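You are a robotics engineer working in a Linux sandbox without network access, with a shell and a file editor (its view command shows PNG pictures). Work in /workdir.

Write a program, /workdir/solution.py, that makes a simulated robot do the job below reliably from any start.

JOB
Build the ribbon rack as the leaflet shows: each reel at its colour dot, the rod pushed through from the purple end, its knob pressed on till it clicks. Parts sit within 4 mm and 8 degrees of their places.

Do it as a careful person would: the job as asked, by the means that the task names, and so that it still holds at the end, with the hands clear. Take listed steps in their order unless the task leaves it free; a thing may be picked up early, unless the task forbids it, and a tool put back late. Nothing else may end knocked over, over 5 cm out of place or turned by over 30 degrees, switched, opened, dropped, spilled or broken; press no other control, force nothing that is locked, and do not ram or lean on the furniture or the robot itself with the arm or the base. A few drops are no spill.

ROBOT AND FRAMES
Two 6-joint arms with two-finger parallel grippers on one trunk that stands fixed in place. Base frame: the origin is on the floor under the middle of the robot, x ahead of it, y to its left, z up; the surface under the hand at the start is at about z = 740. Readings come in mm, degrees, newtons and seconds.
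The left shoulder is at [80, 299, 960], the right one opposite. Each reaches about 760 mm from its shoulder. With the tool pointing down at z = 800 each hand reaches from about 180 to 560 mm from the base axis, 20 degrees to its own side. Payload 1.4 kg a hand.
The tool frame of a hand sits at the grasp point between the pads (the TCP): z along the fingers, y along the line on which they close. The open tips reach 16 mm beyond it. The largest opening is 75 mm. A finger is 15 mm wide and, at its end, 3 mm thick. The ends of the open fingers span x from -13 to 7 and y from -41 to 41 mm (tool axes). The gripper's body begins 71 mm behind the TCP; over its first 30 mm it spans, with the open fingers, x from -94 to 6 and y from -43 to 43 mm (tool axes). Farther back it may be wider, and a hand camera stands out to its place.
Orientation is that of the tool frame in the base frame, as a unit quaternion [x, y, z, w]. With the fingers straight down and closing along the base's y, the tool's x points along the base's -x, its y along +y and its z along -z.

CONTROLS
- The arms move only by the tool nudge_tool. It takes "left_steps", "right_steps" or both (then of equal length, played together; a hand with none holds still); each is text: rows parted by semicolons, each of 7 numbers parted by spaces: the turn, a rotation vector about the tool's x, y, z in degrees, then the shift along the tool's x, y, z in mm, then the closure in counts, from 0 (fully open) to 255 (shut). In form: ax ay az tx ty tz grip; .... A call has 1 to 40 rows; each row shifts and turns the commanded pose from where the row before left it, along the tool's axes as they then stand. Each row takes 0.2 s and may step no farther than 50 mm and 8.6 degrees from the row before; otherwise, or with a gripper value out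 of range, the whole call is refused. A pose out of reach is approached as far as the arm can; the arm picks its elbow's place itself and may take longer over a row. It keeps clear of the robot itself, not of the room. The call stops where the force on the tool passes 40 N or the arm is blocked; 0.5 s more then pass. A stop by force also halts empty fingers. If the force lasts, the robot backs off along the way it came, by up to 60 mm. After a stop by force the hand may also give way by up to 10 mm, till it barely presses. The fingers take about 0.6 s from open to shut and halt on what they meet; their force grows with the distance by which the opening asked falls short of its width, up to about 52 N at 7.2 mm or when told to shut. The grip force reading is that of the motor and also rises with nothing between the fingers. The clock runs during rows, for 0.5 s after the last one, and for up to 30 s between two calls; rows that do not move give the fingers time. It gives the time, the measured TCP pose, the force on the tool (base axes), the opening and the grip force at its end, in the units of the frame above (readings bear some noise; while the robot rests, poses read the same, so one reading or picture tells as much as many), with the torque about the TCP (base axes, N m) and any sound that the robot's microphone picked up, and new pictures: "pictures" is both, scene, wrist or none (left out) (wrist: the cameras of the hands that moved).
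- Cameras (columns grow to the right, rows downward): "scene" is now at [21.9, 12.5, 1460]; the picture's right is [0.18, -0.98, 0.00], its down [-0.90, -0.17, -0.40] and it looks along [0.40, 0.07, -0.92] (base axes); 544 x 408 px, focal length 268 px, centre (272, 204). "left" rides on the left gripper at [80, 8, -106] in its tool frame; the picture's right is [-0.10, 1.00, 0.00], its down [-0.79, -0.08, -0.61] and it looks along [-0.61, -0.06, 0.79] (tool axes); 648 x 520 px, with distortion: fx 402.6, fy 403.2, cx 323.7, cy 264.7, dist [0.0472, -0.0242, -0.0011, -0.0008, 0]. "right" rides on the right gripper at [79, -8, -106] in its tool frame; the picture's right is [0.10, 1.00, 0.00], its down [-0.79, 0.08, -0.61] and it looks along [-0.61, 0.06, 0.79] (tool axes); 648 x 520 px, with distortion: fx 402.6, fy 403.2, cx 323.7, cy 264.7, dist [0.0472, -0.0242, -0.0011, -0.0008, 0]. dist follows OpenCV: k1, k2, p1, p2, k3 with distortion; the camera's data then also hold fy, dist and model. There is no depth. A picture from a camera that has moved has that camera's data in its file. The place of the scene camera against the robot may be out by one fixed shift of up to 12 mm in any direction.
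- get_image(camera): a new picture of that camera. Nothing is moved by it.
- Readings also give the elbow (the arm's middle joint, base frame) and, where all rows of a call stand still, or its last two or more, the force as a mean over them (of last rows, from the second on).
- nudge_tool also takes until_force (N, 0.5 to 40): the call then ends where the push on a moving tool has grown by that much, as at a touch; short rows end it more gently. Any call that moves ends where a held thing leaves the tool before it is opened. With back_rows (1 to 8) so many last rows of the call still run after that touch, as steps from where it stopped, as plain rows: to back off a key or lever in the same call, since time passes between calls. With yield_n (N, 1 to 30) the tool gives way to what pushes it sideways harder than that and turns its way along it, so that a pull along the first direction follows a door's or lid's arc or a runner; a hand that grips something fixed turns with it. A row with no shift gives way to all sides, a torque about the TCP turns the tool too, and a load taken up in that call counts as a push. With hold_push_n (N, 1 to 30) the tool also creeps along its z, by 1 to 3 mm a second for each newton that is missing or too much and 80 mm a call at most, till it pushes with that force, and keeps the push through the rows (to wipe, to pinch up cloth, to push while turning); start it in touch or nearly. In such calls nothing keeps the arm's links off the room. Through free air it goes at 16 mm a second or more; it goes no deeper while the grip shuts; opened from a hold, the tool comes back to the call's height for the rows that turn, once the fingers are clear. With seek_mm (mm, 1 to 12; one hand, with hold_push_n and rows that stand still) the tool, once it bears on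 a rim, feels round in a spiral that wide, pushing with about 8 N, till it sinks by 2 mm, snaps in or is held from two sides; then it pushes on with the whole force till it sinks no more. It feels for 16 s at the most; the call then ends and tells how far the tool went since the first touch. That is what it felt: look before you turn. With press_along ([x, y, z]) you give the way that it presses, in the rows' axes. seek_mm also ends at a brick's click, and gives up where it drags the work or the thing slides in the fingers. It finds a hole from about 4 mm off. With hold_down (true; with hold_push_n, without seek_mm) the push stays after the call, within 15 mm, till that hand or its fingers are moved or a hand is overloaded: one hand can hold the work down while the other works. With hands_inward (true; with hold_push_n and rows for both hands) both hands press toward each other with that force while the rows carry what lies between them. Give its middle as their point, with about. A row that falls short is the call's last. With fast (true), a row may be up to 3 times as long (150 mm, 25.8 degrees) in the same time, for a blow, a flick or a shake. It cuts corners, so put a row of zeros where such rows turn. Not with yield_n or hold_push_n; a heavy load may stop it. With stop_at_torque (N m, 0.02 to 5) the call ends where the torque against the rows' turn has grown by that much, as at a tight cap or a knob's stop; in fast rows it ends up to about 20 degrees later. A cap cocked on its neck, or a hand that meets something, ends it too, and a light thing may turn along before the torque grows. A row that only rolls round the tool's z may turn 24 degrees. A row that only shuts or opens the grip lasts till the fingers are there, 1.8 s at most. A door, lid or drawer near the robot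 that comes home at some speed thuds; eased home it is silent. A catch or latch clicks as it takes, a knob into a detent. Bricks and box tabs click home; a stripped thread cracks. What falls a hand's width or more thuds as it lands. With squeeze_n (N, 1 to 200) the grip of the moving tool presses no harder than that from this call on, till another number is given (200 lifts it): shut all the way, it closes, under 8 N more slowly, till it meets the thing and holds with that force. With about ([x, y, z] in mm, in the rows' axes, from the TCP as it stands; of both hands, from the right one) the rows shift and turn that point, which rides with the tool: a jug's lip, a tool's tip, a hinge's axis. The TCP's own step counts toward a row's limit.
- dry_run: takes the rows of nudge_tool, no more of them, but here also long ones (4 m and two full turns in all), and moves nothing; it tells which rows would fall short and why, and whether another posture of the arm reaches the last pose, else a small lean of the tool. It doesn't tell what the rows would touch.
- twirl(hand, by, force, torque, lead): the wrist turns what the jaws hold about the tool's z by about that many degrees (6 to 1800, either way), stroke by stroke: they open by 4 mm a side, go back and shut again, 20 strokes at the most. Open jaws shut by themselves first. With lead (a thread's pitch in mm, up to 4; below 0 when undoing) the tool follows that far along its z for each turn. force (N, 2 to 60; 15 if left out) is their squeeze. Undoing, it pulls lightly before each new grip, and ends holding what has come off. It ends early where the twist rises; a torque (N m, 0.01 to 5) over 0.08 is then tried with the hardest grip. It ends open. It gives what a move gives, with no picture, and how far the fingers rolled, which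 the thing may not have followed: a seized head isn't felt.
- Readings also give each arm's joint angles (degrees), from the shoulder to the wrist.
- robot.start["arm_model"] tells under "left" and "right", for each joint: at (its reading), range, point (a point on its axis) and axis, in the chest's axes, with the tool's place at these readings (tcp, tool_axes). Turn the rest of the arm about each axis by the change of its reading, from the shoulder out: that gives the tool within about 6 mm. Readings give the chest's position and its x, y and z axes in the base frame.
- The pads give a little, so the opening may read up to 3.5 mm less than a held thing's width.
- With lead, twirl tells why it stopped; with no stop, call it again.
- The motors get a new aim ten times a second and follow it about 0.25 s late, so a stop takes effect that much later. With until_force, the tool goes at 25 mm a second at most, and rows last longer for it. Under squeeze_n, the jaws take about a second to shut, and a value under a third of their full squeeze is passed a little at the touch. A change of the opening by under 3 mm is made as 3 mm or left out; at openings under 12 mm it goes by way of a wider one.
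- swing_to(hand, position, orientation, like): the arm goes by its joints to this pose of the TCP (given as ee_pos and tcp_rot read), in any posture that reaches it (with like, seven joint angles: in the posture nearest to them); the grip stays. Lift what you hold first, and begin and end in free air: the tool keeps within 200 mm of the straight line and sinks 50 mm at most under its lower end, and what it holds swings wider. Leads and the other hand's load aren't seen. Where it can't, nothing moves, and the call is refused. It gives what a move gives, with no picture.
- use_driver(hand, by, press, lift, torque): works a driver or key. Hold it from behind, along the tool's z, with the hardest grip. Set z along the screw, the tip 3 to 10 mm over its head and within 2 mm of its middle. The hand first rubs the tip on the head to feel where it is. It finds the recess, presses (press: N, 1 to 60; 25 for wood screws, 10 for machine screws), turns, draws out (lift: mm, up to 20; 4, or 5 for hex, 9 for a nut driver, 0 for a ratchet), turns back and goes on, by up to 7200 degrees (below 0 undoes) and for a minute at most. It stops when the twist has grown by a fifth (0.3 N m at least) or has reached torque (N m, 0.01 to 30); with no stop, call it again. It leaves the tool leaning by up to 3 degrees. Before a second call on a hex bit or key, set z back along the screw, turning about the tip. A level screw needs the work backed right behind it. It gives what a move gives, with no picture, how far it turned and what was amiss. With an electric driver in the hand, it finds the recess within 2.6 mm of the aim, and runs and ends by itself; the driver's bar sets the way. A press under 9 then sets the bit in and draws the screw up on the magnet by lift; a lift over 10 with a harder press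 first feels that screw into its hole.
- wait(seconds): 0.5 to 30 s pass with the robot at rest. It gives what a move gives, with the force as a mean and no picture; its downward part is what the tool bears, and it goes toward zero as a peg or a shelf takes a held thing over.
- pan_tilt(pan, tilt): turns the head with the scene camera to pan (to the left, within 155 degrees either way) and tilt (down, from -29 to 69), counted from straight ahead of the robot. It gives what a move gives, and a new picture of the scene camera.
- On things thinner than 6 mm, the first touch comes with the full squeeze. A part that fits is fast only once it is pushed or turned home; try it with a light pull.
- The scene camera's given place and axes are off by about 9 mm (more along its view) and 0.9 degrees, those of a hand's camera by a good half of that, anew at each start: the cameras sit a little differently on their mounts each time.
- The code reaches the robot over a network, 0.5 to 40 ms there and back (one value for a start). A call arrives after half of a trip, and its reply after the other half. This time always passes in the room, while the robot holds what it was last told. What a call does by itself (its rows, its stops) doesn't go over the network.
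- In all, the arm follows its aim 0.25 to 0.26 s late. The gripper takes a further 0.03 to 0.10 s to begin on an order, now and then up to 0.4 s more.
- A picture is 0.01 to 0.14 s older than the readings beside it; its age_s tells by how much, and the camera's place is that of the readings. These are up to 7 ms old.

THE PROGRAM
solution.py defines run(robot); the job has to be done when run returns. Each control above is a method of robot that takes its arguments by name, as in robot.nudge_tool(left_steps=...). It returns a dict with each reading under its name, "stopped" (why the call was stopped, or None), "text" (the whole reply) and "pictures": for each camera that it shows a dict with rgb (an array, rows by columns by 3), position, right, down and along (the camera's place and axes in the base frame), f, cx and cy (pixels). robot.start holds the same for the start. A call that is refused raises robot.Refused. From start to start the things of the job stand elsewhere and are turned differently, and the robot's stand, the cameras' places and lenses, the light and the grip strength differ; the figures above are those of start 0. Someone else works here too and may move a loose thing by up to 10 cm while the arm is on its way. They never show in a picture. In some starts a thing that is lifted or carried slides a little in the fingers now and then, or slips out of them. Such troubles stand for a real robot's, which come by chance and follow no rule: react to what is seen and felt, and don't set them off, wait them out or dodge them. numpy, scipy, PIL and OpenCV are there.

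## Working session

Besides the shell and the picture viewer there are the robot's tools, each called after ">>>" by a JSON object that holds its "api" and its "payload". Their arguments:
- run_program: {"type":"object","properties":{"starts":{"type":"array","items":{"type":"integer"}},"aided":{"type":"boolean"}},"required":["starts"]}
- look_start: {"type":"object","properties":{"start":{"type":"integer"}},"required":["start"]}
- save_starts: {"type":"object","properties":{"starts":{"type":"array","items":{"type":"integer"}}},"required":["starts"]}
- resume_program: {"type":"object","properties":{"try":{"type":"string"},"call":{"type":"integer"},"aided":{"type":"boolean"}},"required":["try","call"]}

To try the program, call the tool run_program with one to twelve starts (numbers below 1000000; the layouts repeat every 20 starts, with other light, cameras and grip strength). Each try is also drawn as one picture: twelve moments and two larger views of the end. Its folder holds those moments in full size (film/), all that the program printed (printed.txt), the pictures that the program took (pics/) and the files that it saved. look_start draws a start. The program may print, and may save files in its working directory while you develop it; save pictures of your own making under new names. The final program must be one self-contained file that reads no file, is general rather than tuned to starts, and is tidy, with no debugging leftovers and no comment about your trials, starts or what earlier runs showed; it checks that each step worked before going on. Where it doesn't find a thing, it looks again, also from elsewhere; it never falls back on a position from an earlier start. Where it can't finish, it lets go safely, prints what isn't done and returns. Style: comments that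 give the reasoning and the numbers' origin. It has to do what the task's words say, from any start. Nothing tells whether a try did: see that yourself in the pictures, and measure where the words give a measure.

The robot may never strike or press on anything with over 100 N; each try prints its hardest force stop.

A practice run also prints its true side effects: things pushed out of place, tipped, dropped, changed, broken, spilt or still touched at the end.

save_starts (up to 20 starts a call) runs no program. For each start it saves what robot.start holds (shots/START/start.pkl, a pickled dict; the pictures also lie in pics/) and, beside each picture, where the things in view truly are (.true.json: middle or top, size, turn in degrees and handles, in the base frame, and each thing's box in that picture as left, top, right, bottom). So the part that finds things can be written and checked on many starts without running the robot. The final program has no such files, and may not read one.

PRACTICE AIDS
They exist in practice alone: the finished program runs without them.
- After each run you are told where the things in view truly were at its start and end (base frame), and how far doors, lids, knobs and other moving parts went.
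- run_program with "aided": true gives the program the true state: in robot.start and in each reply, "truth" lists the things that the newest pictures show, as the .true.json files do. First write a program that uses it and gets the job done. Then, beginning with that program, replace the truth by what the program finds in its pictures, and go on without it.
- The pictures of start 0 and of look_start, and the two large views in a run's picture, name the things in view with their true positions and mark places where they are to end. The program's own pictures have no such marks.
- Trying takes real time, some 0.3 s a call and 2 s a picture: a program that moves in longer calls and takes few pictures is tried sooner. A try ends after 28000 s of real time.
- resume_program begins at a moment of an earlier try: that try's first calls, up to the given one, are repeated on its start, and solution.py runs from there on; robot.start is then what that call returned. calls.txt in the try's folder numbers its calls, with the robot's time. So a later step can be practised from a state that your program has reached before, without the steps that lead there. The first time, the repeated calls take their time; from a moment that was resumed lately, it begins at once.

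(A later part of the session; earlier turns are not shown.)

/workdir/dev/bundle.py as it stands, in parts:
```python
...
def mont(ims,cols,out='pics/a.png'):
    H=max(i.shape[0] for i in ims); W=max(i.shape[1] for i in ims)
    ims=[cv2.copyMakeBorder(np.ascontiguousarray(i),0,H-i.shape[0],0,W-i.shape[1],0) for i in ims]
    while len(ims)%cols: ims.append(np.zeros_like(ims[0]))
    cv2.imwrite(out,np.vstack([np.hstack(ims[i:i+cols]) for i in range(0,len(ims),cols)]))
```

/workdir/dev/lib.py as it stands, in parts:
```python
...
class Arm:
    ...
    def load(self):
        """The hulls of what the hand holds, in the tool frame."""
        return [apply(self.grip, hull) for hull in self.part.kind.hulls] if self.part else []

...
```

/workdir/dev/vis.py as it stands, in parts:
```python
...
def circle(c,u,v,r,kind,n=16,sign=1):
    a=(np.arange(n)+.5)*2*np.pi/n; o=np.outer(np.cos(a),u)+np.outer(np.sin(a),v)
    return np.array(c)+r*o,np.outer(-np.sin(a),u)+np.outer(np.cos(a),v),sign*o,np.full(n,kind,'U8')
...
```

```bash
cd /workdir && cat dev/src/6b_hands.py
```

```text
# ---------------------------------------------------------------- taking hold

# How a part is taken in the usual way: the part's pose, the tool's pose in the part's frame, what the
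# fingers open by on either side, and the shift from which the camera sees the part past them.
Plan = collections.namedtuple('Plan', 'arm pose grasp spare aside')
# How a fallen part is to be had; width is what the fingers span.
Pick = collections.namedtuple('Pick', 'pose width grasp spare')

# Merits and costs count like millimetres of clearance.
HALFWAY = 50      # the cost of a set-down that needs a second turn: more than any that doesn't


def rolled(T):
    """A round part's pose, rolled about its axis so that its z is up."""
    y = T[:3, 1]
    x = unit(np.cross(y, Z) + 1e-6 * X)
    return frame(np.array([x, np.cross(np.cross(x, y), x), np.cross(x, y)]).T, T[:3, 3])


class Chart:
    """Heights over the board, on a 2 mm grid seen from above that covers both arms' reach."""

    def __init__(self, hulls):
        self.heights = np.zeros((400, 500), np.float32)
        for hull in sorted(hulls, key=lambda hull: hull[:, 2].max()):
            corners = np.c_[self.cells(hull)[::-1]].astype(np.int32)
            cv2.fillConvexPoly(self.heights, cv2.convexHull(corners), float(hull[:, 2].max() - BOARD_Z))

    @staticmethod
    def cells(P):
        return np.round(P[:, 0] / 2).astype(int).clip(0, 399), np.round(P[:, 1] / 2 + 250).astype(int).clip(0, 499)

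    @staticmethod
    def points():
        x, y = np.mgrid[0:800:2, -500:500:2]
        return np.stack([x, y, np.full(x.shape, BOARD_Z)], -1)

    @staticmethod
    def depth_in(cells):
        """How many mm each of these cells lies from their border."""
        return 2 * cv2.distanceTransform(cells.astype(np.uint8), cv2.DIST_L2, 3)

    def clearance(self, P):
        return (P[:, 2] - BOARD_Z - self.heights[self.cells(P)]).min()


def plain_mat(views, base):
    """The cells of a chart that these views show as bare mat. The holders have the mat's colour,
    and give themselves away by their edges: steps of a tenth, where grain makes a third of that."""
    points = Chart.points()
    near = norm(points - base[:3, 3]) < 180
    seen, marked = np.zeros((2, *near.shape), bool)
    for view in views:
        uv = view.project(np.eye(4), points)
        shown = view.shows(uv) & (view.pose[2, 3] - BOARD_Z > .5 * norm(points - view.pose[:3, 3]))
        colour = cv2.GaussianBlur(view.sample(uv), (0, 0), .8)
        greenish = shown & near & (redness(colour) < .05)
        if greenish.any():
            step = cv2.morphologyEx(light(colour), cv2.MORPH_GRADIENT, np.ones((3, 3), np.uint8))
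            mat = np.median(colour[greenish], 0)
            inner = cv2.erode(shown.astype(np.uint8), np.ones((7, 7), np.uint8)) > 0
            marked |= inner & ((step > .1) | (hue_step(colour, mat) > .08))
            seen |= inner
    return seen & ~marked


def pinches(part):
    """The ways to hold a part, as its pose, the width held and the tool's pose in its frame.
    The middle of the pads lies 9 mm beyond the TCP."""
    kind, pad = part.kind, shift(0, 0, -9)
    if kind.round:
        poses = [rolled(part.pose) @ turn(roll * Y) for roll in range(0, 360, 15)]
        faces = [(z, 0) for z in (8, 20) if kind in REELS.values()]
        edges = [(np.ptp(kind.hulls[0][:, 0]), 0 * Y, 0)]
        if kind is ROD:
            edges = [(kind.width, ROD_GRIP * Y, 0)] + [(8, y * Y, 0) for y in (-25, 15, 55)]
    else:
        poses = [part.pose]
        faces = [(z, spin) for z in (0, 12, 24) for spin in range(0, 360, 5)]
        edges = [(46, 0 * Z, 0), (54, 13 * Z, 90)]      # across the shoulders, or lengthwise; its sides would slip
    grasps = [(kind.width, shift(z * Z) @ turn(spin * Y) @ hand_down(yaw) @ pad)
              for z, spin in faces for yaw in (0, 180)]
    grasps += [(width, shift(at) @ turn(spin * Y) @ turn(lean * X) @ hand_down(yaw) @ pad)
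               for width, at, spin in edges for lean in np.arange(-147.5, 150, 5) for yaw in (90, -90)]
    return [(pose, width, grasp) for pose in poses for width, grasp in grasps]


def set_downs(kind):
    """The attitudes in which a part may be let go, with their costs. Most are a little off the one
    that it is taken from, and it rocks into that: by their shapes, a plate from up to 32 degrees, a reel
    from 22 and the knob from 45. The costly ones are halfway stops, from which a second turn gets it there."""
    yaws, flat = range(-180, 180, 15), [(HALFWAY, 90 * X), (HALFWAY, -90 * X)]
    if kind is ROD:
        tilts, yaws = [(0, -2.4 * X)], (0, 15, -15)
    elif kind is KNOB:
        tilts, yaws = [(abs(a) / 4, a * X) for a in (0, 15, -15, 28, -28)] + flat, (0, 30, -30)
    elif kind.round:
        tilts = [(abs(a) / 2, a * X) for a in (0, 8, -8)] + flat
    else:
        tilts = [(abs(a) / 3, a * Y) for a in range(-24, 25, 6)]
    out = [(cost + 4 * abs(np.sin(np.radians(yaw))), turn(yaw * Z) @ turn(tilt))
           for cost, tilt in tilts for yaw in yaws]
    if not kind.round:      # with its top to one side, where the wrist leans best
        out += [(HALFWAY, turn(yaw * Z) @ turn(ON_SIDE * s * Y)) for yaw in (90, -90) for s in (1, -1)]
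        out += [(HALFWAY + 5, turn(yaw * Z) @ turn(90 * s * X)) for yaw in (90, -90) for s in (1, -1)]
    return out


def on_mat(kind, attitude, spot):
    """The pose in which a part of this attitude touches the mat, with its middle over the spot."""
    part = Part(kind, frame(attitude[:3, :3]))
    return shift(*(spot - part.middle())[:2], BOARD_Z - part.bottom()) @ part.pose


class Hands(Cell):
    """Picks parts up, and first sets right those that have fallen.
    A planner gives the Plan for a part as it lies, or None if it can't be taken so."""

    def place(self, part):
        return self.base @ part.pose if part in self.built else part.pose

    def holder(self):
        return next((arm for arm in self.arms if arm.part is not None), None)

    def refine(self, arm, part):
        """Looks at a part from just over it, where the arm's error is that of the grasp."""
        sights, fits = [(arm.look(), part.kind.seen(part.pose)[0])], []
        spread = 5, 5, 3, .3, .01 if part.kind.round else .5, 3
        for yaw in 0, -5, 5:
            if not any(fit.share > .85 for fit in fits):
                guess = best_shift(sights, part.pose @ turn(yaw * Z), (8, .8), (8, .8), (6, 2))
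                fits.append(Fit(sights, guess, spread, (6, 3, 2), part.pose))
        fit = max(fits, key=lambda fit: fit.count)
        log('  refine', part.kind.name, six(inv(part.pose) @ fit.pose), fit.count, round(fit.share, 2))
        if fit.share < .5 or fit.count < 20:
            raise Trouble(f'the {part.kind.name} is not where it was')
        part.pose = fit.pose

    def grip(self, arm, part, grasp, spare, width, short=2.5):
        """Goes down around the part and shuts. It may end short mm too high; a finger that has
        landed on even the thinnest part ends 5 mm too high."""
        kind, pose = part.kind, self.place(part)
        T = pose @ grasp
        over = shift(24 * unit(Z - T[:3, 1] * T[2, 1])) @ T      # the tips are 16 mm long
        arm.move(over, step=15)
        arm.settle(over, within=(1.5, 3, 1.5), tries=2)
        arm.move(T, step=8)
        for _ in range(4):
            arm.settle(T, within=(1.2, 1.2, 1.5), tries=10)
            if abs(gap(T, arm.pose())[2]) > short:
                log('  short', gap(T, arm.pose()), arm.read('wrist_force'))
                raise Trouble(f'the fingers do not get down around the {kind.name}')
            if gap(arm.pose(), T)[2] > 2.5:
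                arm.relax()
            arm.set_opening(0)
            if arm.width() < width + 2:
                break
            log('  wide', arm.width(), six(inv(pose) @ arm.pose()), arm.read('wrist_force'))
            arm.set_opening(width + 2 * spare)     # they have met the rails that it lies between
            T = shift(0, 0, 1.5) @ T
        # Shut, the fingers have the part midway between them and square to them.
        off, across = six(grasp @ inv(arm.pose()) @ pose), grasp[:3, 1]
        log('  took', kind.name, arm.width(), off)
        if not .8 * width - 1 < arm.width() < width + 2:      # the pads give, so the opening reads low
            raise Trouble(f'the fingers did not get the {kind.name}')
        arm.part, arm.span = part, arm.width()
        arm.grip = inv(grasp) @ shift(off[:3] - across * (off[:3] @ across)) @ turn(across * (off[3:] @ across))

    def take(self, part, plan):
        """Picks a part up, from the board or from the rack."""
        arm = plan.arm
        self.make_room(arm, self.place(part)[:3, 3])
        arm.set_opening(part.kind.width + 2 * plan.spare)
        self.travel(arm, self.place(part) @ shift(plan.aside) @ plan.grasp)
        if part in self.built:
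            self.see_base(arm)
        else:
            self.refine(arm, part)
        self.grip(arm, part, plan.grasp, plan.spare, part.kind.width)
        if part in self.built:
            self.built.remove(part)
            part.pose = self.base @ part.pose
        arm.move(shift(0, 0, 20) @ arm.pose(), step=5)      # slowly, till the tab is out of its slot

    def with_room(self, kind, plans):
        """The first of these plans that keeps the hand off the board and the rack."""
        chart = Chart(self.rack())
        for plan in filter(None, plans):
            hand = np.vstack(plan.arm.points_at(kind.width + 2 * plan.spare))
            if chart.clearance(apply(plan.pose @ plan.grasp, hand)) > 0:
                return plan
        return None

    def fetch(self, kind, planner, arm=None):
        """Finds and takes a part of this kind, and gives the arm that then holds it."""
        for _ in range(4):
            part = self.find(kind, arm)
            plan = planner(part)
            if plan and not self.awkward:
                part.pose = plan.pose
                self.take(part, plan)
            else:
                self.awkward = False
                self.set_right(part, planner, arm)
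            for hand in self.arms:
                if hand.part is not None and hand.part.kind is kind:
                    self.astray, self.left.failed, self.right.failed = False, [], []
                    return hand
        raise Trouble(f'the {kind.name} can not be set right')

    # -- parts that have fallen

    def open_mat(self, arm, part):
        """A chart of all that stands about the part, and a few spots of bare mat where this arm works well."""
        views = [self.survey(apply(self.base, [x, y * arm.sign, -BASE_HEIGHT])) for y in (0, 240) for x in (-85, 90)]
        plain = plain_mat([view for view in views if view], self.base)
        chart, points = Chart(self.rack() + self.neighbours(part)), Chart.points()
        apart = Chart.depth_in(Chart(part.hulls()).heights == 0)
        # Beyond the part and its shadow, what isn't bare mat is at least a holder, 16 mm high.
        chart.heights = np.maximum(chart.heights, 18 * (~plain & (apart > 28)))
        # Some 45 mm beyond the mat's far edge the leaflet rises, leaning back by 1 in 4.
        ahead = points[..., 0] - self.base[0, 3]
        edge = ahead[(plain.sum(1) < 20) & (ahead[:, 0] > 150), 0].min(initial=250)
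        chart.heights = np.maximum(chart.heights, 4 * (ahead - edge - 45))
        # A part needs 28 mm all round, and an arm leans its hand most freely some 380 mm from its shoulder.
        bare = Chart.depth_in(plain & (chart.heights == 0))
        merit = np.minimum(bare, 50) - .1 * abs(norm((points - arm.points[0])[..., :2]) - 380) - .02 * apart
        merit[bare < 28] = -np.inf
        spots = []
        while len(spots) < 6 and merit.max() > -np.inf:
            spots.append(points.reshape(-1, 3)[merit.argmax()])
            merit[norm(points - spots[-1]) < 60] = -np.inf
        log('  spots', [spot[:2] - self.base[:2, 3].round() for spot in spots])
        return chart, spots

    def gets_to(self, arm, T):
        """False near a pose that has failed. Within 280 mm, the robot is asked if its body is in the way."""
        if any(norm(gap(T, failed)) < 20 for failed in arm.failed):
            return False
        with contextlib.suppress(OutOfReach):
            way = [self.aloft(arm, shift(T[:3, 3] * [0, 1, 0] + 330 * X) @ hand_down()), self.aloft(arm, T), T]
            if T[0, 3] > 280 or self.allows({arm: arm.lead(arm.plan(way, 30))}):
                return True
        arm.failed.append(T)
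        return False

    def picks(self, arm, part, chart):
        """The picks that the hand has room for, with their merits. The fingers point down within
        60 degrees, close within 49 of level, and may stay up to 10 mm high to keep off the board."""
        hand, floor = functools.cache(arm.points_at), max(BOARD_Z, part.bottom() - 3) + .5
        for pose, width, grasp in pinches(part):
            T = pose @ grasp
            if T[2, 2] > -.5 or abs(T[2, 1]) > .75:
                continue
            for spare in 8, 3:
                tips, rest = hand(width + 2 * spare)
                raised = shift(0, 0, max(0, floor - apply(T, tips)[:, 2].min())) @ T
                clear = chart.clearance(apply(raised, rest))
                if (raised[2, 3] < T[2, 3] + 10 and clear > 1 and chart.clearance(apply(raised, tips)) > 0
                        and arm.room(raised) > 3):
                    merit = min(clear, 10) + spare / 2 - 10 * abs(T[2, 1]) - 8 * T[2, 2]
                    yield merit, Pick(pose, width, inv(pose) @ raised, spare)
                    break

    def meeting(self, giver, held, taker, grasp):
        """A pose of the part, 150 mm over the board, at which each hand comes from its own side; or None."""
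        level = frame(Rotation.align_vectors([-Z], [unit(held[:3, 2] + grasp[:3, 2])])[0].as_matrix())
        sites = [shift(x, 0, BOARD_Z + 150) @ turn(-pitch * Y) @ turn(yaw * Z) @ level
                 for x, pitch in ((340, 0), (400, 10), (430, 35)) for yaw in range(0, 360, 15)]
        rooms = [(min(giver.room(T @ held), taker.room(T @ grasp)), T)
                 for T in sites if (T @ grasp)[1, 2] * giver.sign > .4]
        room, site = max(rooms, key=lambda each: each[0], default=(0, None))
        return site if room > 10 else None

    def plan_pass(self, arm, part, chart, planner):
        """The best pick that stays 5 mm clear of the other hand's usual grasp, where the two hands
        meet, and the plan of that grasp; or None. Rod and knob have no room for two hands."""
        kind, taker = part.kind, self.other(arm)
        usual = planner(Part(kind, shift(self.base[:3, 3] * [1, 1, 0] + 170 * taker.sign * Y) @ kind.rests[0]))
        if kind in (ROD, KNOB) or not usual:
            return None
        solids = [ConvexHull(apply(T, piece)).equations for T in (usual.grasp, shift(usual.aside) @ usual.grasp)
                  for piece in taker.pieces_at(kind.width + 2 * usual.spare)]
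        for _, pick in sorted(self.picks(arm, part, chart), key=lambda each: -each[0]):
            for flip in turn(0 * Z), turn(180 * Z):
                held = flip @ pick.grasp
                hand = apply(held, np.vstack(arm.points_at(pick.width + 8)))
                if all((hand @ solid[:, :3].T + solid[:, 3]).max(1).min() > 5 for solid in solids):
                    site = self.meeting(arm, held, taker, usual.grasp)
                    if site is not None and self.gets_to(arm, pick.pose @ pick.grasp):
                        log('  pass', arm.side, pick.width, pick.spare, six(site), (pick.pose @ pick.grasp)[:3, 2])
                        return pick._replace(pose=pick.pose @ flip, grasp=held), site, usual
        return None

    def pass_on(self, arm, site, usual):
        """Holds the part out at the site, where the other hand looks at it and takes it in its usual grasp."""
        taker, upright, grasp, spare, aside = usual
        self.swing(arm, site @ inv(arm.grip))
        part = Part(arm.part.kind, arm.pose() @ arm.grip)
        taker.set_opening(part.kind.width + 2 * spare)
        self.travel(taker, part.pose @ shift(1.6 * np.array(aside)) @ grasp)
        taker.way_out = taker.pose()
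        taker.move(part.pose @ shift(aside) @ grasp, step=12)
        with contextlib.suppress(Trouble):      # where the giver hides it, the readings will do, to about 2 mm
            self.refine(taker, part)
        self.grip(taker, part, grasp, spare, part.kind.width)
        taker.way_out, part.pose, self.astray = None, upright, False
        self.let_go(arm, 4)
        arm.move(arm.pose() @ shift(0, 0, -60), step=10)
        self.park(arm)
        arm.set_opening(FULL_OPENING)

    def plan_turn(self, arm, part, chart, spots, planner, dearest=np.inf):
        """The best pick and the pose to let the part go in, such that it can then be taken, at once
        or after a second turn; or None."""
        kind, points = part.kind, filled(part.kind.hulls)
        goals = [(cost + n, on_mat(kind, T, spot)) for cost, T in set_downs(kind) for n, spot in enumerate(spots)]
        goals = [(cost, goal) for cost, goal in goals if cost < dearest and chart.clearance(apply(goal, points)) > -1]

        @functools.cache
        def leads_on(n):
            cost, goal = goals[n]
            if cost >= HALFWAY:
                return (self.plan_pass(arm, Part(kind, goal), chart, planner)
                        or self.plan_turn(arm, Part(kind, goal), chart, spots, planner, HALFWAY))
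            return planner(Part(kind, shift(goal[:3, 3]) @ turn(np.degrees(np.arctan2(-goal[0, 1], goal[1, 1])) * Z)))

        options = []
        for merit, pick in self.picks(arm, part, chart):
            hand = np.vstack(arm.points_at(pick.width + 8))
            for n, (cost, goal) in enumerate(goals):
                T = goal @ pick.grasp
                # At a halfway stop the tips may touch down first; the part then sinks the last 6 mm.
                if T[2, 2] < -.5 and (clear := chart.clearance(apply(T, hand))) > -6 * (cost >= HALFWAY):
                    options.append((merit + min(clear, 8) - 8 * T[2, 2] - cost, n, pick, max(0, -clear)))
        options.sort(key=lambda option: -option[0])
        # Reach takes long to reckon, so of the direct ways only the best 1500 are tried.
        for _, n, pick, up in options[:1500] + [each for each in options[1500:] if goals[each[1]][0] >= HALFWAY]:
            goal = shift(0, 0, up) @ goals[n][1]
            T = goal @ pick.grasp
            if (arm.room(T) > 3 and arm.room(self.raised(arm, T)) > 3 and leads_on(n)
                    and self.gets_to(arm, pick.pose @ pick.grasp) and self.gets_to(arm, T)):
                log('  turn', arm.side, round(goals[n][0], 1), pick.width, pick.spare, six(inv(self.base) @ goal), (pick.pose @ pick.grasp)[:3, 2], T[:3, 2])
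                return pick, goal
        return None

    def swing(self, arm, T):
        """Travels by way of the upright hand, so that the wrist never turns the long way round."""
        self.travel(arm, self.aloft(arm, shift((arm.pose() + T)[:3, 3] / 2 * [1, 1, 0]) @ hand_down()))
        self.travel(arm, T)

    def set_down(self, arm, goal, above=5):
        """Lowers the held part on to the mat from above mm over its goal, till it is felt to stand."""
        T, part = goal @ inv(arm.grip), arm.part
        self.swing(arm, shift(0, 0, above + 8) @ T)
        arm.settle(shift(0, 0, above) @ T, within=(3, 2, 1.2))
        free = arm.read('wrist_force')[2]
        for height in range(above - 3, -8, -3):
            arm.move(shift(0, 0, height) @ T, pressing=True)
            log('  down', height, gap(arm.pose(), T), arm.read('wrist_force'))
            if arm.read('wrist_force')[2] > max(free, 0) + 2:      # about what a step of 3 mm brings in touch
                break
        self.let_go(arm, 4)
        arm.move(shift(0, 0, 45) @ arm.pose(), step=8)
        arm.set_opening(FULL_OPENING)
        self.swing(arm, self.aloft(arm, shift(goal[:3, 3]) @ hand_down()))
        part.pose, self.lost_at, self.astray = goal, goal[:3, 3], True
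        self.loose.append(part)

    def set_right(self, part, planner, first=None):
        """Takes a part that lies amiss in whatever way it can be had. Then hands it over, or else sets it
        down on bare mat."""
        first = first or self.nearer(part.middle())
        for arm in first, self.other(first):
            chart, spots = self.open_mat(arm, part)
            self.park(self.other(arm))
            passing = self.plan_pass(arm, part, chart, planner)
            option = passing or self.plan_turn(arm, part, chart, spots, planner)
            if option:
                (part.pose, width, grasp, spare), *then = option
                arm.set_opening(width + 2 * spare)
                arm.failed.append(part.pose @ grasp)       # unless it gets past the grip
                self.swing(arm, shift(0, 0, 35) @ part.pose @ grasp)
                self.grip(arm, part, grasp, spare, width, short=4.5)
                arm.failed.pop()
                self.astray = True      # in this grasp it is of no use
                arm.move(shift(0, 0, 20) @ arm.pose(), step=5)
                (self.pass_on if passing else self.set_down)(arm, *then)
                return
        raise Trouble(f'the {part.kind.name} lies where no hand gets at it')

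    def lay_down(self, arm):
        """Sets the held part on bare mat the way up that it was taken, to be looked at anew.
        It may have slid in the fingers, so the mat is felt for from 12 mm higher than usual."""
        chart, spots = self.open_mat(arm, arm.part)
        for goal in (on_mat(arm.part.kind, arm.part.pose, spot) for spot in spots):
            T = goal @ inv(arm.grip)
            points = np.vstack([*arm.points_at(arm.width() + 8), filled(arm.load())])
            if arm.room(T) > 3 and chart.clearance(apply(T, points)) > -2:
                self.park(self.other(arm))
                self.set_down(arm, goal, 17)
                return
```

```bash
cd /workdir && ls runs/ | tail -5; ls runs/030_*; cat dev/lg.sh; cat dev/dl.sh; cat dev/wrap.py
```

```text
030_start307
030_start308
030_start309
030_start310
030_start311
runs/030_start300:
calls.txt
film
film.png
joints.pkl
log.txt
pics
printed.txt
solution.py
states.pkl
views.pkl

runs/030_start301:
calls.txt
film
film.png
joints.pkl
log.txt
pics
printed.txt
solution.py
states.pkl
views.pkl

runs/030_start302:
calls.txt
film
film.png
joints.pkl
log.txt
pics
printed.txt
solution.py
states.pkl
views.pkl

runs/030_start303:
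calls.txt
film
film.png
joints.pkl
log.txt
pics
printed.txt
solution.py
states.pkl
views.pkl

runs/030_start304:
calls.txt
film
film.png
joints.pkl
log.txt
pics
printed.txt
solution.py
states.pkl
views.pkl

runs/030_start305:
calls.txt
film
film.png
joints.pkl
log.txt
pics
printed.txt
solution.py
states.pkl
views.pkl

runs/030_start306:
calls.txt
film
film.png
joints.pkl
log.txt
pics
printed.txt
solution.py
states.pkl
views.pkl

runs/030_start307:
calls.txt
film
film.png
joints.pkl
log.txt
pics
printed.txt
solution.py
states.pkl
views.pkl

runs/030_start308:
calls.txt
film
film.png
joints.pkl
log.txt
pics
printed.txt
solution.py
states.pkl
views.pkl

runs/030_start309:
calls.txt
film
film.png
joints.pkl
log.txt
pics
printed.txt
solution.py
states.pkl
views.pkl

runs/030_start310:
calls.txt
film
film.png
joints.pkl
log.txt
pics
printed.txt
solution.py
states.pkl
views.pkl

runs/030_start311:
calls.txt
film
film.png
joints.pkl
log.txt
pics
printed.txt
solution.py
states.pkl
views.pkl
#!/bin/bash
# lg.sh run-glob pattern cols [from to]: compact log
for d in /workdir/runs/$1*; do echo "== $(basename $d)"; grep -E "${2:-.}" $d/log.txt | grep -v "None stops so far: [0-9]*$" | awk -v a=${4:-0} -v b=${5:-99999} '{n=substr($1,2)+0; if(n>=a&&n<=b)print}' | cut -c1-${3:-220} | sed 's/  */ /g; s/\[ /[/g; s/ \]/]/g; s/np.float64//g'; done
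#!/bin/bash
# drop log digest: dl.sh run from to cols
dev/lg.sh "$1" "DROP|turn |pass |short \[|TROUBLE|found|took|T new|refine" ${4:-120} ${2:-0} ${3:-99999} | grep -v injected | awk '{gsub(/\.[0-9]+/,""); k=$2 $3 $4 $5 $6 $7; if(/TROUBLE/ && seen[k]++>1) next; print}'

# ======================================================== dev logging (not part of the program)
import pickle as _pk, time as _tm, traceback as _tb
np.set_printoptions(suppress=True, linewidth=220, precision=2)
_LOG = open('log.txt', 'w'); _VIEWS = []; _N = [0]
def log(*a): print(f'[{_N[0]}]', *a, file=_LOG, flush=True)
class _Robot:
    def __init__(s, r): s._r = r; s.start = r.start; s.Refused = r.Refused; s.truth = r.start.get('truth')
    def __getattr__(s, k):
        f = getattr(s._r, k)
        def g(**kw):
            _snap(); _N[0] += 1
            r = f(**kw)
            if r.get('truth') and k == 'get_image': s.truth = r['truth']; _watch(s.truth)
            extra = [l for l in r.get('text', '').split('\n') if l and not l.startswith(('time', 'left_', 'right_', 'chest', 'head pan', 'left joints allow', 'right joints allow', 'taken', 'stops so far'))]
            if k == 'dry_run' and 'short' not in r.get('text', ''): return r
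            if k != 'get_image' and (extra or r.get('stopped')): log('  >>', k, r.get('stopped'), '|'.join(extra)[:400])
            return r
        return g
def _pack(keep=0):
    for i, v in enumerate(_VIEWS[:len(_VIEWS) - keep]):
        if not isinstance(v, dict): _VIEWS[i] = dict(n=v.n, pic=v.pic, rgb=cv2.imencode('.png', v.rgb.astype(np.uint8))[1], pose=v.pose, free=cv2.imencode('.png', v.free)[1], marks=v.marks)
_V0 = View.__init__
def _vinit(s, pic, *g):
    _V0(s, pic, *g); s.n = _N[0]; s.pic = {k: v for k, v in pic.items() if k != 'rgb'}; s.marks = []; _VIEWS.append(s); _pack(3)
View.__init__ = _vinit
_F0 = Fit.__init__
def _finit(s, sights, T, *a, **k):
    _F0(s, sights, T, *a, **k)
    for v, shape in sights:
        P, e, n, w = find_edges(v, s.pose, shape, 2)
        if len(P):
            uv = v.project(s.pose, P); v.marks.append((uv.astype(np.float32), (abs(np.sum((uv - e) * n, 1)) < 1) & (w > .15), s.pose, v.pose.copy()))
Fit.__init__ = _finit
_JL = []
_P0 = Cell.play
def _play(s, aims, pressing=False, **o):
    pre = {a: (a.motors(), a.aim.copy()) for a in aims}; r = False
    try: _P0(s, aims, pressing, **o); r = True
    finally:
      for a in aims: _JL.append(dict(n=_N[0], side=a.side, q0=pre[a][0], a0=pre[a][1], aims=np.array(aims[a]), q=a.motors(), ok=r, o=o, pressing=pressing, W=np.r_[a.read('wrist_force'), a.read('ft_torque')], J=a.chain(a.q())[1], T=a.pose(), t=s.reading['time']))
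Cell.play = _play
_run = run
def run(robot):
    try: _run(_Robot(robot))
    except Exception: log(_tb.format_exc()); print(_tb.format_exc()[-600:])
    finally:
        _pack(); _pk.dump(_VIEWS, open('views.pkl', 'wb'))
        _pk.dump(_JL, open('joints.pkl', 'wb')); _snap(); _pk.dump(_STATES, open('states.pkl', 'wb'))
# ---- checkpoints: the job's state as it stands after each call (taken just before the next one)
import io as _io, base64 as _b64
_KINDS = {k.name: k for k in [END_PLATE, DIVIDER, ROD, KNOB, *REELS.values()]}
_STATES = {}; _JOB = []
_C0 = Cell.__init__
def _cinit(s, robot): _C0(s, robot); _JOB[:] = [s]
Cell.__init__ = _cinit
def _snap():
    if not _JOB: return
    j = _JOB[0]
    def part(p): return None if p is None else (p.kind.name, {k: v for k, v in p.__dict__.items() if k != 'kind'})
    arms = [dict({k: v for k, v in a.__dict__.items() if k not in ('cell', 'robot', 'part')}, part=part(a.part)) for a in j.arms]
    rest = {k: v for k, v in j.__dict__.items() if k not in ('robot', 'reading', 'arms', 'left', 'right', 'built', 'loose') and not callable(v)}
    try: _STATES[_N[0]] = _pk.dumps(dict(arms=arms, rest=rest, built=[part(p) for p in j.built], loose=[part(p) for p in j.loose], reading={k: v for k, v in j.reading.items() if k not in ('pictures', 'truth')}))
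    except Exception as e: pass
def restore(robot, blob, n):
    st = _pk.loads(_b64.b64decode(blob)); _N[0] = n
    def part(p):
        if p is None: return None
        q = Part.__new__(Part); q.__dict__.update(p[1]); q.kind = _KINDS[p[0]]; return q
    robot.start = dict(st['reading'], **{k: v for k, v in robot.start.items() if k not in ('arm_model',)})
    j = Job(robot); j.__dict__.update(st['rest']); j.built = [part(p) for p in st['built']]; j.loose = [part(p) for p in st['loose']]
    for a, d in zip(j.arms, st['arms']): a.__dict__.update(d); a.part = part(d['part'])
    return j
# ---- truth watcher (aided runs)
_G0 = Cell.get_ready
def _ready(s):
    _watch(s.robot.start.get('truth', [])); _G0(s); log('ready', six(s.base))
    if 'rack base' in _SEEN: tb = _SEEN['rack base'][0]; _W[:] = [shift(tb[0], tb[1], 765.5) @ inv(s.base)]; log('true base', tb)
Cell.get_ready = _ready
_SEEN = {}; _W = [np.eye(4)]
def _watch(truth):
    j = _JOB[0] if _JOB else None
    for t in truth:
        if 'centre' not in t: continue
        c = np.array(t['centre'], float); old = _SEEN.setdefault(t['name'], [])
        held = None
        if j is not None:
            for a in j.arms:
                if a.part is not None:
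                    mid = apply(_W[0] @ a.pose() @ a.grip, [0, 0, 0 if a.part.kind.round else 13])
                    if a.part.kind.name.split()[-1] in t['name'] and norm(mid - c) < 25: held = mid
        if held is not None: log('    T held', t['name'], c - held, t.get('yaw'), t.get('tilt')); continue
        if not any(norm(c - o) < 2.5 for o in old):
            if _N[0] > 45: log('    T new', t['name'], c, t.get('yaw'), t.get('tilt'))
            old.append(c)
```

```bash
cd /workdir && cat runs/030_start309/printed.txt | head -40; dev/lg.sh 030_start309 "TROUBLE|took|found|turn |pass |>>|REEL|ROD|KNOB|PLATE|grip|short" 170 560 1100
```

```text
The rack is built.
== 030_start309
[570] REEL green
[576] found green reel [-75.1 283.39 11.62 -0.7 -0.81 179.67]
[583] took green reel 21.6 [0.23 0.74 0.3 0.05 -0.29 -0.25]
[588] grip green reel [-0.07 0. -0.21 0.01 0. -0.02] 45 0.82 45
[609] REEL yellow
[615] found yellow reel [30.83 235. 12.17 0.45 0.97 -179.72]
[622] took yellow reel 21.3 [0.59 0.23 0.06 -0.01 -0.17 0.07]
[624] >> nudge_tool stopped in row 6 (left hand): the held thing left the tool; the commanded pose is now the measured one stopped in row 6 (left hand): the held thing 
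[624] TROUBLE stopped in row 6 (left hand): the held thing left the tool; the commanded pose is now the measured one
[635] REEL yellow
[641] found yellow reel [29.56 234.84 11.1 0.32 0.95 -179.92]
[649] took yellow reel 21.3 [0.11 -0.09 -0.44 -0.01 -0.3 0.45]
[653] >> nudge_tool stopped in row 5 (left hand): the held thing left the tool; the commanded pose is now the measured one heard: thud|stopped in row 5 (left hand): the
[653] TROUBLE stopped in row 5 (left hand): the held thing left the tool; the commanded pose is now the measured one
[664] REEL yellow
[670] found yellow reel [17.66 181.33 10.93 -0.2 -0.76 179.95]
[682] pass left 54.0 8 [340. 0. 898. -13.23 -100.51 133.98] [-0.02 -0.53 -0.85]
[692] took yellow reel 52.7 [-1.14 0.18 -0.03 -0.03 -0.37 0.11]
[700] TROUBLE the right arm does not reach there
[723] >> nudge_tool stopped in row 21 (left hand): the held thing left the tool; the commanded pose is now the measured one stopped in row 21 (left hand): the held thin
[723] TROUBLE stopped in row 21 (left hand): the held thing left the tool; the commanded pose is now the measured one
[734] REEL yellow
[740] found yellow reel [115.35 225.15 11.15 -0.16 -0.9 174.41]
[750] took yellow reel 21.3 [0.18 -0.29 -0.94 -0.56 -0.03 0.01]
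[755] grip yellow reel [2. -0.07 -4.22 0.01 0. 0.02] 44 0.81 SLID 34
[782] REEL red
[786] >> dry_run None left hand would fall short: row 12, 13, 14, 15, 16, 17 (row 12: the arm would meet the robot's body; short by 8.0 mm and 4.0 degrees; no clear pos
[787] >> dry_run None left hand would fall short: row 13, 14, 15, 16, 17 (row 13: the arm would meet the robot's body; short by 8.0 mm and 4.0 degrees; no clear posture
[788] >> dry_run None left hand would fall short: row 13, 14, 15, 16 (row 13: the arm would meet the robot's body; short by 8.0 mm and 1.0 degrees; no clear posture rea
[791] found red reel [-73.25 232.41 11.32 0.38 1. -179.79]
[799] took red reel 21.6 [-0.24 0.49 0.2 -0.07 0.12 -0.09]
[804] grip red reel [0.36 0.03 -1.07 0.01 0. -0.03] 50 0.91 50
[822] ROD
[833] found rod [135.06 -31.62 1.99 0.11 -0.31 0.46]
[841] took rod 20.5 [0.06 -0.32 0.56 0.03 0.05 -0.13]
[847] grip rod [0.02 0.15 -0.05 -0.67 -0. 0.24] 97 0.98 97
[1046] TROUBLE the rod does not go through
[1064] ROD
```

```bash
cd /workdir && dev/lg.sh 030_start309 "." 170 690 701 | grep -v base; dev/lg.sh 030_start309 "rod|aimed|in |stub|TROUBLE" 150 845 1064 | head -70
```

```text
== 030_start309
[692] took yellow reel 52.7 [-1.14 0.18 -0.03 -0.03 -0.37 0.11]
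[700] TROUBLE the right arm does not reach there
== 030_start309
[847] grip rod [0.02 0.15 -0.05 -0.67 -0. 0.24] 97 0.98 97
[865] aimed [-0.07 -12.1 -0.12 0.06 0.56 0.92]
[866] in [-1.41 -0.01 0.31 0.1 1.62 0.8] [0. -2.4 -0.6]
[867] in [0.69 8.93 -4.27 -1.7 1.15 0.75] [1.1 -3.4 1.6]
[880] aimed [0.37 -9.95 0.35 -0.34 0.23 -0.01]
[881] in [-0.58 2.68 1.73 -0.22 0.57 0.02] [0.3 -0.1 0.2]
[882] in [-0.24 10.66 -1.37 -1.47 0.7 -0.33] [-0.2 -3.6 0.7]
[890] rod [-3.4 -176.15 -4.33 -1.22 0.62 -1.36] [-0.56 -2.31 0.48] [0. 0. 1.]
[894] rod [-0.87 -167.24 2.07 0.13 0.26 0.32] [1.2 -0.3 -0.01] [0. -0.81 1.]
[897] rod [-2.88 -158.7 -0.89 -0.83 0.66 -0.61] [0.35 -2.83 2.26] [0.25 -0.65 1.]
[901] rod [1.39 -158.33 -2.11 -1.09 0.43 -0.62] [1.31 -4.11 0.74] [0.2 -1.58 1.78]
[905] rod [-0.7 -155.94 -0.13 -0.41 0.33 -0.64] [-1.57 -4.42 1.46] [0.47 -2.97 1.64]
[909] rod [1.42 -145.9 3.37 0.57 0.14 0.09] [-0.4 -2.01 1.08] [-0.06 -3. 1.9]
[912] rod [-1.23 -141.59 -2.73 -0.87 0.77 -1.] [-0.19 -3.61 0.56] [-0.05 -3. 1.91]
[916] rod [-0.96 -132.22 -0.84 0.12 0.5 -0.05] [0.09 0.01 -1.3] [-0.04 -3. 1.73]
[919] rod [-2.52 -116.35 -0.34 0.11 0.6 0.29] [-0.9 0.1 0.11] [-0.03 -2.4 1.28]
[922] rod [-2.11 -100.69 3.44 0.22 0.22 0.12] [-0.49 -1.01 0.49] [-0.13 -1.92 1.23]
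[925] rod [-0.12 -83.87 4.56 0.86 -0.02 0.18] [-0.89 -1.61 0.99] [-0.1 -1.69 1.18]
[928] rod [-1.14 -69.31 1.39 0.81 0.21 0.36] [-1.09 -1.72 2.69] [-0.18 -1.8 1.29]
[931] rod [-0.21 -55.24 3.29 0.52 0.36 0.] [-0.88 -2.02 1.59] [-0.34 -1.96 2.23]
[934] rod [1.2 -41.12 3.35 0.45 0.42 -0.35] [-1.25 -2.65 3.08] [-0.36 -2.22 2.42]
[941] rod [-0.37 -32.3 0.28 -0.13 -0.11 0.15] [-0.7 0.1 -0.09] [-0.56 -2.75 3.]
[944] rod [-1.17 -17.89 0.62 -0.12 0.02 0.12] [-0.4 -0.4 0.2] [-0.45 -2.2 2.6]
[947] rod [-1.34 -1.3 1.05 -0.19 -0.06 0.16] [-0.09 -1.11 0.68] [-0.36 -1.76 2.28]
[947] stub [-1.57 -1.28 -0. -0. 0. 0.] 4 0.25
[950] rod [-0.98 6.05 0.44 -0.21 -0.09 0.11] [-0.2 -0.5 0.1] [-0.29 -1.61 2.02]
[950] stub [-1.01 -1.82 0. 0. 0. 0.] 5 0.2777777777777778
[953] rod [-0.79 5.55 0.92 -0.15 -0.1 0.14] [0.8 0.2 -0.01] [-0.23 -1.29 1.82]
[953] stub [-1.48 -1.5 0. 0. 0. -0.] 4 0.2222222222222222
[957] rod [-1.7 3.44 -0.13 -0.16 0.01 0.17] [0.62 -0.33 1.79] [-0.14 -1.03 1.66]
[957] stub [-1.47 -1.52 0. 0. 0. -0.] 2 0.125
[964] rod [-1.03 4.08 1.41 0.09 0.15 -0.02] [-0.1 -1.2 0.18] [-0.11 -0.83 2.07]
[964] stub [-1.49 -2.15 0. 0. 0. -0.] 1 0.0625
[967] rod [-1.55 5.15 0.5 -0.19 -0.12 0.12] [-0.09 -0.61 0.89] [-0.09 -0.91 1.85]
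[967] stub [0.08 -1.73 0. 0. 0. -0.] 4 0.25
[971] rod [0.16 3.92 2.05 -0.11 -0.21 0.04] [-1.8 0.1 0.12] [-0.07 -0.73 1.78]
[971] stub [0.98 -1.65 -0. -0. -0. 0.] 3 0.1875
[974] rod [-2.22 4.83 0.37 -0.03 0.38 0.1] [-0.8 -0. 0.21] [-0.6 -0.58 1.62]
[974] stub [0.51 -2.02 0. 0. -0. -0.] 2 0.125
[981] rod [-0.86 5.64 1.55 0.66 0.62 0.28] [-0.39 -0.21 0.6] [-0.53 -0.47 1.5]
[981] stub [0.44 -1.38 -0. -0. -0. 0.] 3 0.1875
[984] rod [-1.31 5.39 -0.66 -0.7 -0.23 -0.14] [0.99 1.5 0.02] [-0.43 -0.37 1.4]
[984] stub [0.52 -1.99 0. 0. -0. -0.] 2 0.125
[988] rod [-0.22 4.57 0.5 0.06 0.11 0.03] [0.31 0.29 0.5] [-0.19 0.1 1.32]
[988] stub [-0.47 -1.64 0. 0. 0. -0.] 4 0.25
[991] rod [-0.21 5.17 1.74 0.51 0.59 0.25] [-0.6 0.4 -0.09] [-0.16 0.08 1.26]
[991] stub [0.91 -2.27 -0. -0. -0. 0.] 5 0.3125
[998] rod [0.53 3.73 -0.2 -0.52 -0.32 -0.22] [-0.79 -0.91 0.19] [-0.12 0.07 1.2]
[998] stub [0.44 -1.66 -0. -0. -0. 0.] 4 0.25
[1001] rod [0.86 6.28 0.94 0.15 -0.29 0.27] [-0.3 0.3 0.31] [-0.15 -0.05 1.16]
[1001] stub [0.98 -2.5 0. 0. 0. 0.] 2 0.125
[1005] rod [0.67 4.65 0.56 -0.02 0.03 -0.05] [-0.29 -1.11 0.59] [-0.12 -0.04 1.13]
[1005] stub [0.96 -2.51 -0. -0. -0. 0.] 4 0.25
[1008] rod [-0.75 4.36 0.44 0.05 0.14 0.12] [0.09 -0.39 -0.71] [-0.09 -0.24 1.1]
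[1008] stub [0.51 -2.37 0. 0. 0. -0.] 3 0.1875
[1015] rod [-1.76 2.77 -1.06 -0.15 0.31 0.02] [-1.49 -0.31 0.81] [-0.07 -0.19 1.08]
[1015] stub [-0.96 -2.06 0. 0. 0. -0.] 4 0.25
[1018] rod [0.03 5.04 2.02 0.06 0.04 0.04] [-1.31 -0.09 -0.49] [-0.45 -0.15 1.12]
[1018] stub [0.48 -2.38 0. 0. 0. 0.] 2 0.125
[1022] rod [0.33 5.82 0.93 0.08 0.04 -0.06] [-1.3 -0.8 0.2] [-0.67 -0.12 1.1]
[1022] stub [0.95 -1.87 -0. -0. -0. 0.] 2 0.125
[1025] rod [-2.12 3.31 -1.44 -0.19 0.22 0.01] [0.3 -0.5 -0.01] [-0.83 -0.15 1.08]
[1025] stub [0.33 -1.96 -0.01 -0. -0. 0.] 4 0.25
[1032] rod [-1.19 3.36 -0.98 -0.27 0.19 -0.1] [0.1 -0.1 -0.1] [-0.67 -0.12 1.06]
[1032] stub [1.54 -1.47 0. 0. -0. -0.] 2 0.125
[1035] rod [-1.73 4.46 0.61 0.02 0.11 0.22] [0.08 0.22 -1.4] [-0.53 -0.1 1.05]
[1035] stub [0.09 -1.88 0. 0. 0. -0.] 5 0.3125
[1039] rod [-1.73 3.52 -2.25 -0.12 0.28 -0.04] [-1.4 -0.31 0.41] [-0.43 -0.08 0.69]
[1039] stub [0.49 -2.09 0. 0. -0. 0.] 5 0.3125
```

View /workdir/runs/030_start309/film.png

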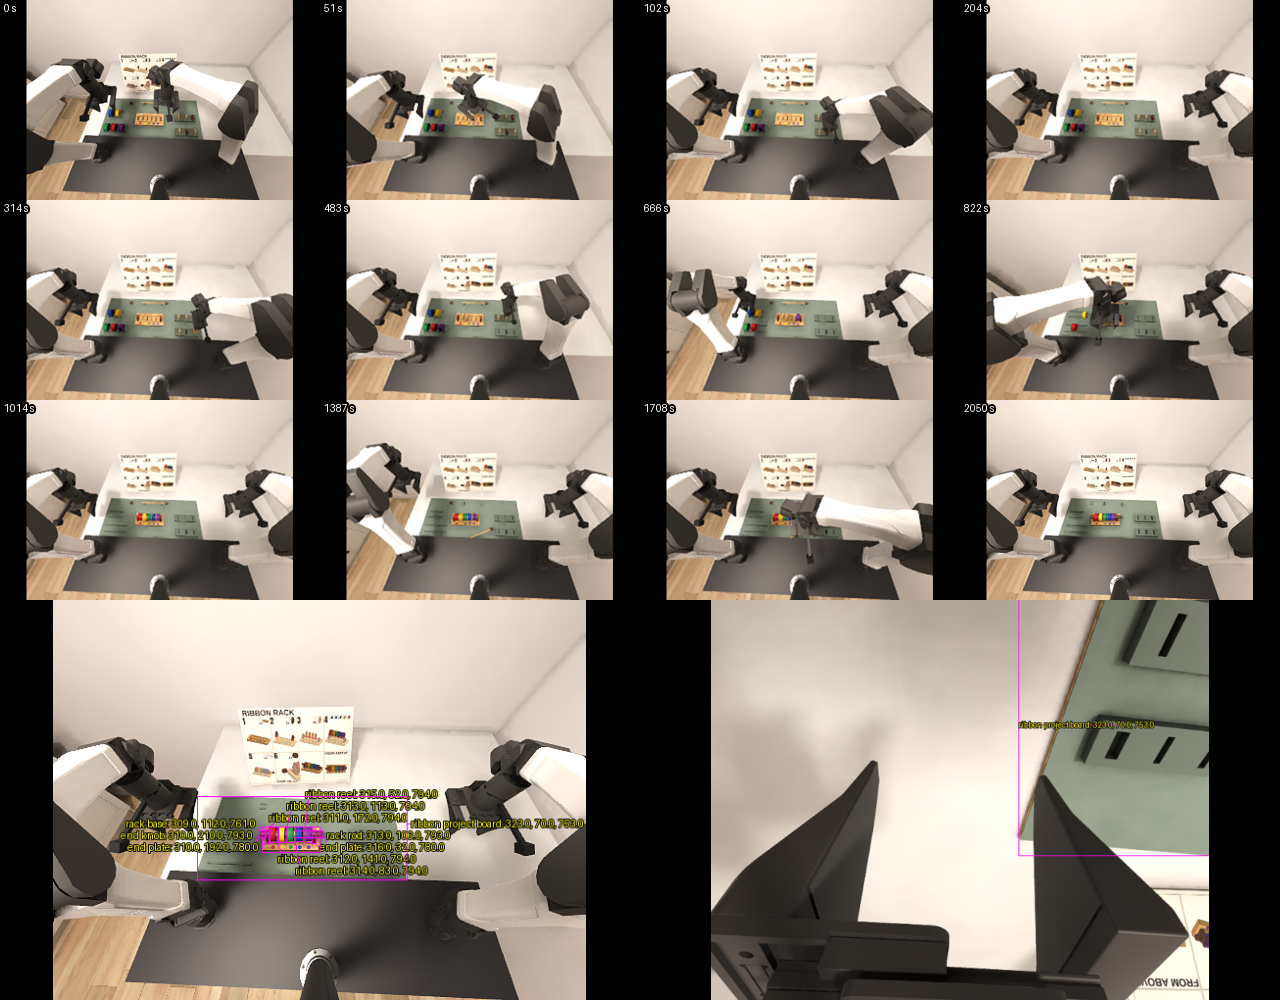

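```bash
cd /workdir && cat dev/v.py; ls runs/030_start309/pics | awk -F_ '$1>=940 && $1<=960' ; dev/lg.sh "030_*" "stub" 120 | awk '/==/{print;n=0;next}{if(n++<3)print}'
```

```text
#!/usr/bin/env python3
"""v.py run cols scale n[:x0,y0,x1,y1] ...   montage of logged views with fitted outlines -> pics/a.png"""
import sys,pickle,cv2,numpy as np
sys.path.insert(0,'/workdir/dev')
from bundle import mont
V=pickle.load(open(f'/workdir/runs/{sys.argv[1]}/views.pkl','rb'))
if len(sys.argv)<3: print([v['n'] for v in V]); sys.exit()
cols,sc=int(sys.argv[2]),float(sys.argv[3]); ims=[]
for a in sys.argv[4:]:
    n,*c=a.split(':'); raw=n.endswith('r'); n=n.rstrip('r'); v=min(V[::-1],key=lambda v:abs(v['n']-int(n))) if n[0]!='i' else V[int(n[1:])]
    im=cv2.imdecode(v['rgb'],1)[...,::-1]; fr=cv2.imdecode(v['free'],0)
    im=cv2.resize((255*(im/255.)**.8).astype(np.uint8),None,fx=sc,fy=sc,interpolation=cv2.INTER_CUBIC if sc>1 else cv2.INTER_AREA)
    if not raw:
        cv2.drawContours(im,[(c_*sc).astype(np.int32) for c_ in cv2.findContours(1-fr,cv2.RETR_LIST,cv2.CHAIN_APPROX_SIMPLE)[0]],-1,(255,200,0),1)
        for uv,good,*_ in v['marks'][-8:]:
            for p,g in zip(uv,good): cv2.circle(im,tuple(np.round(((p+.5)*sc-.5)*16).astype(int)),16,(0,255,0) if g else (255,0,255),-1,cv2.LINE_AA,4)
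    if 'dist' in v['pic']: im=im[::-1,::-1]
    if c: x0,y0,x1,y1=[int(int(x)*sc) for x in c[0].split(',')]; im=im[y0:y1,x0:x1]
    im=np.ascontiguousarray(im); cv2.putText(im,str(v['n']),(3,18),0,.6,(0,255,255),2); ims.append(im)
mont(ims,cols,'/workdir/pics/a.png')
942_right.json
942_right.png
945_left.json
945_left.png
946_left.json
946_left.png
948_left.json
948_left.png
949_right.json
949_right.png
952_left.json
952_left.png
953_right.json
953_right.png
955_left.json
955_left.png
956_right.json
956_right.png
959_left.json
959_left.png
960_right.json
960_right.png
== 030_start300
[659] stub [0.75 0.67 -0.01 -0. 0. 0.] 13 0.7222222222222222
[663] stub [1.4 0.25 -0. -0. 0. 0.] 11 0.6111111111111112
== 030_start301
[763] stub [0.48 0.43 -0. -0. 0. 0.] 3 0.16666666666666666
[767] stub [0.55 0.47 0. 0. -0. -0.] 6 0.3333333333333333
[770] stub [1.55 0.49 0. 0. -0. -0.] 3 0.16666666666666666
== 030_start302
[876] stub [1. -4.7 0.01 0. 0. 0.] 16 1.0
[879] stub [1.46 1.83 -0. -0. -0. 0.] 6 0.3333333333333333
[882] stub [1.05 1.89 0. 0. -0. -0.] 6 0.3333333333333333
== 030_start303
[802] stub [0.07 -0.77 -0. -0. -0. -0.] 13 0.7222222222222222
[806] stub [-0.45 -1.73 0. 0. -0. -0.] 8 0.4444444444444444
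== 030_start304
[718] stub [0.06 -0.27 0. 0. -0. -0.] 11 0.6111111111111112
[722] stub [0.98 1.97 -0. -0. -0. 0.] 6 0.3333333333333333
== 030_start305
[749] stub [1.12 -4.59 0. 0. -0. -0.] 13 0.8125
[752] stub [1.31 -0.24 -0.01 -0. 0. 0.] 15 0.8333333333333334
[756] stub [-0.36 -3.23 0.01 0. -0. -0.] 8 0.5
== 030_start306
[788] stub [0.39 -5.18 0.02 0. 0. -0.] 16 0.8888888888888888
[791] stub [1.21 -0.09 -0.01 -0. 0. 0.] 16 0.8888888888888888
[795] stub [-1.09 1.45 -0. -0. -0. 0.] 5 0.2777777777777778
== 030_start307
[676] stub [1. -0.11 0. 0. 0. -0.] 11 0.6111111111111112
[680] stub [0.93 0.15 -0. -0. 0. 0.] 6 0.3333333333333333
== 030_start308
[702] stub [0.72 -1.12 -0.01 -0. 0. 0.] 16 0.8888888888888888
[706] stub [1.05 0.79 0. 0. -0. -0.] 6 0.3333333333333333
== 030_start309
[947] stub [-1.57 -1.28 -0. -0. 0. 0.] 4 0.25
[950] stub [-1.01 -1.82 0. 0. 0. 0.] 5 0.2777777777777778
[953] stub [-1.48 -1.5 0. 0. 0. -0.] 4 0.2222222222222222
== 030_start310
[712] stub [1.3 -0.12 -0.01 -0. 0. 0.] 14 0.7777777777777778
[716] stub [0.9 0.25 -0. -0. 0. 0.] 5 0.2777777777777778
== 030_start311
[797] stub [-0.92 2.09 0. 0. -0. -0.] 5 0.2777777777777778
[800] stub [1.48 2.56 -0. -0. -0. 0.] 2 0.1111111111111111
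[804] stub [0.74 -0.56 -0.01 -0. 0. 0.] 13 0.8125
```

```bash
cd /workdir && cat > /tmp/stubviews.py <<'P'
import sys,pickle,cv2,numpy as np,re,glob,os
sys.path.insert(0,'/workdir/dev')
from bundle import mont
ims=[]
for run,ns in [('030_start309',[946,952]),('030_start301',[763,770]),('030_start302',[879,882]),('030_start311',[797,804]),('030_start310',[712,716]),('030_start306',[791,795])]:
    V=pickle.load(open(f'/workdir/runs/{run}/views.pkl','rb'))
    for n in ns:
        c=[v for v in V if n-2<=v['n']<=n and v['marks'] and len(v['marks'][-1][0])<30]
        if not c: print(run,n,'none'); continue
        v=c[-1]; im=cv2.imdecode(v['rgb'],1)[...,::-1]; uv,good,*_=v['marks'][-1]
        sc=4; im=cv2.resize((255*(im/255.)**.8).astype(np.uint8),None,fx=sc,fy=sc,interpolation=cv2.INTER_CUBIC)
        for p,g in zip(uv,good): cv2.circle(im,tuple(np.round(((p+.5)*sc-.5)*16).astype(int)),16,(0,255,0) if g else (255,0,255),-1,cv2.LINE_AA,4)
        x,y=(uv.mean(0)*sc).astype(int); im=np.ascontiguousarray(im[max(0,y-130):y+130,max(0,x-150):x+150][::-1,::-1]); cv2.putText(im,run[-3:]+' '+str(v['n']),(3,18),0,.6,(0,255,255),2); ims.append(im)
mont(ims,4,'/workdir/pics/a.png')
P
python /tmp/stubviews.py
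```

```text
(no output)
```

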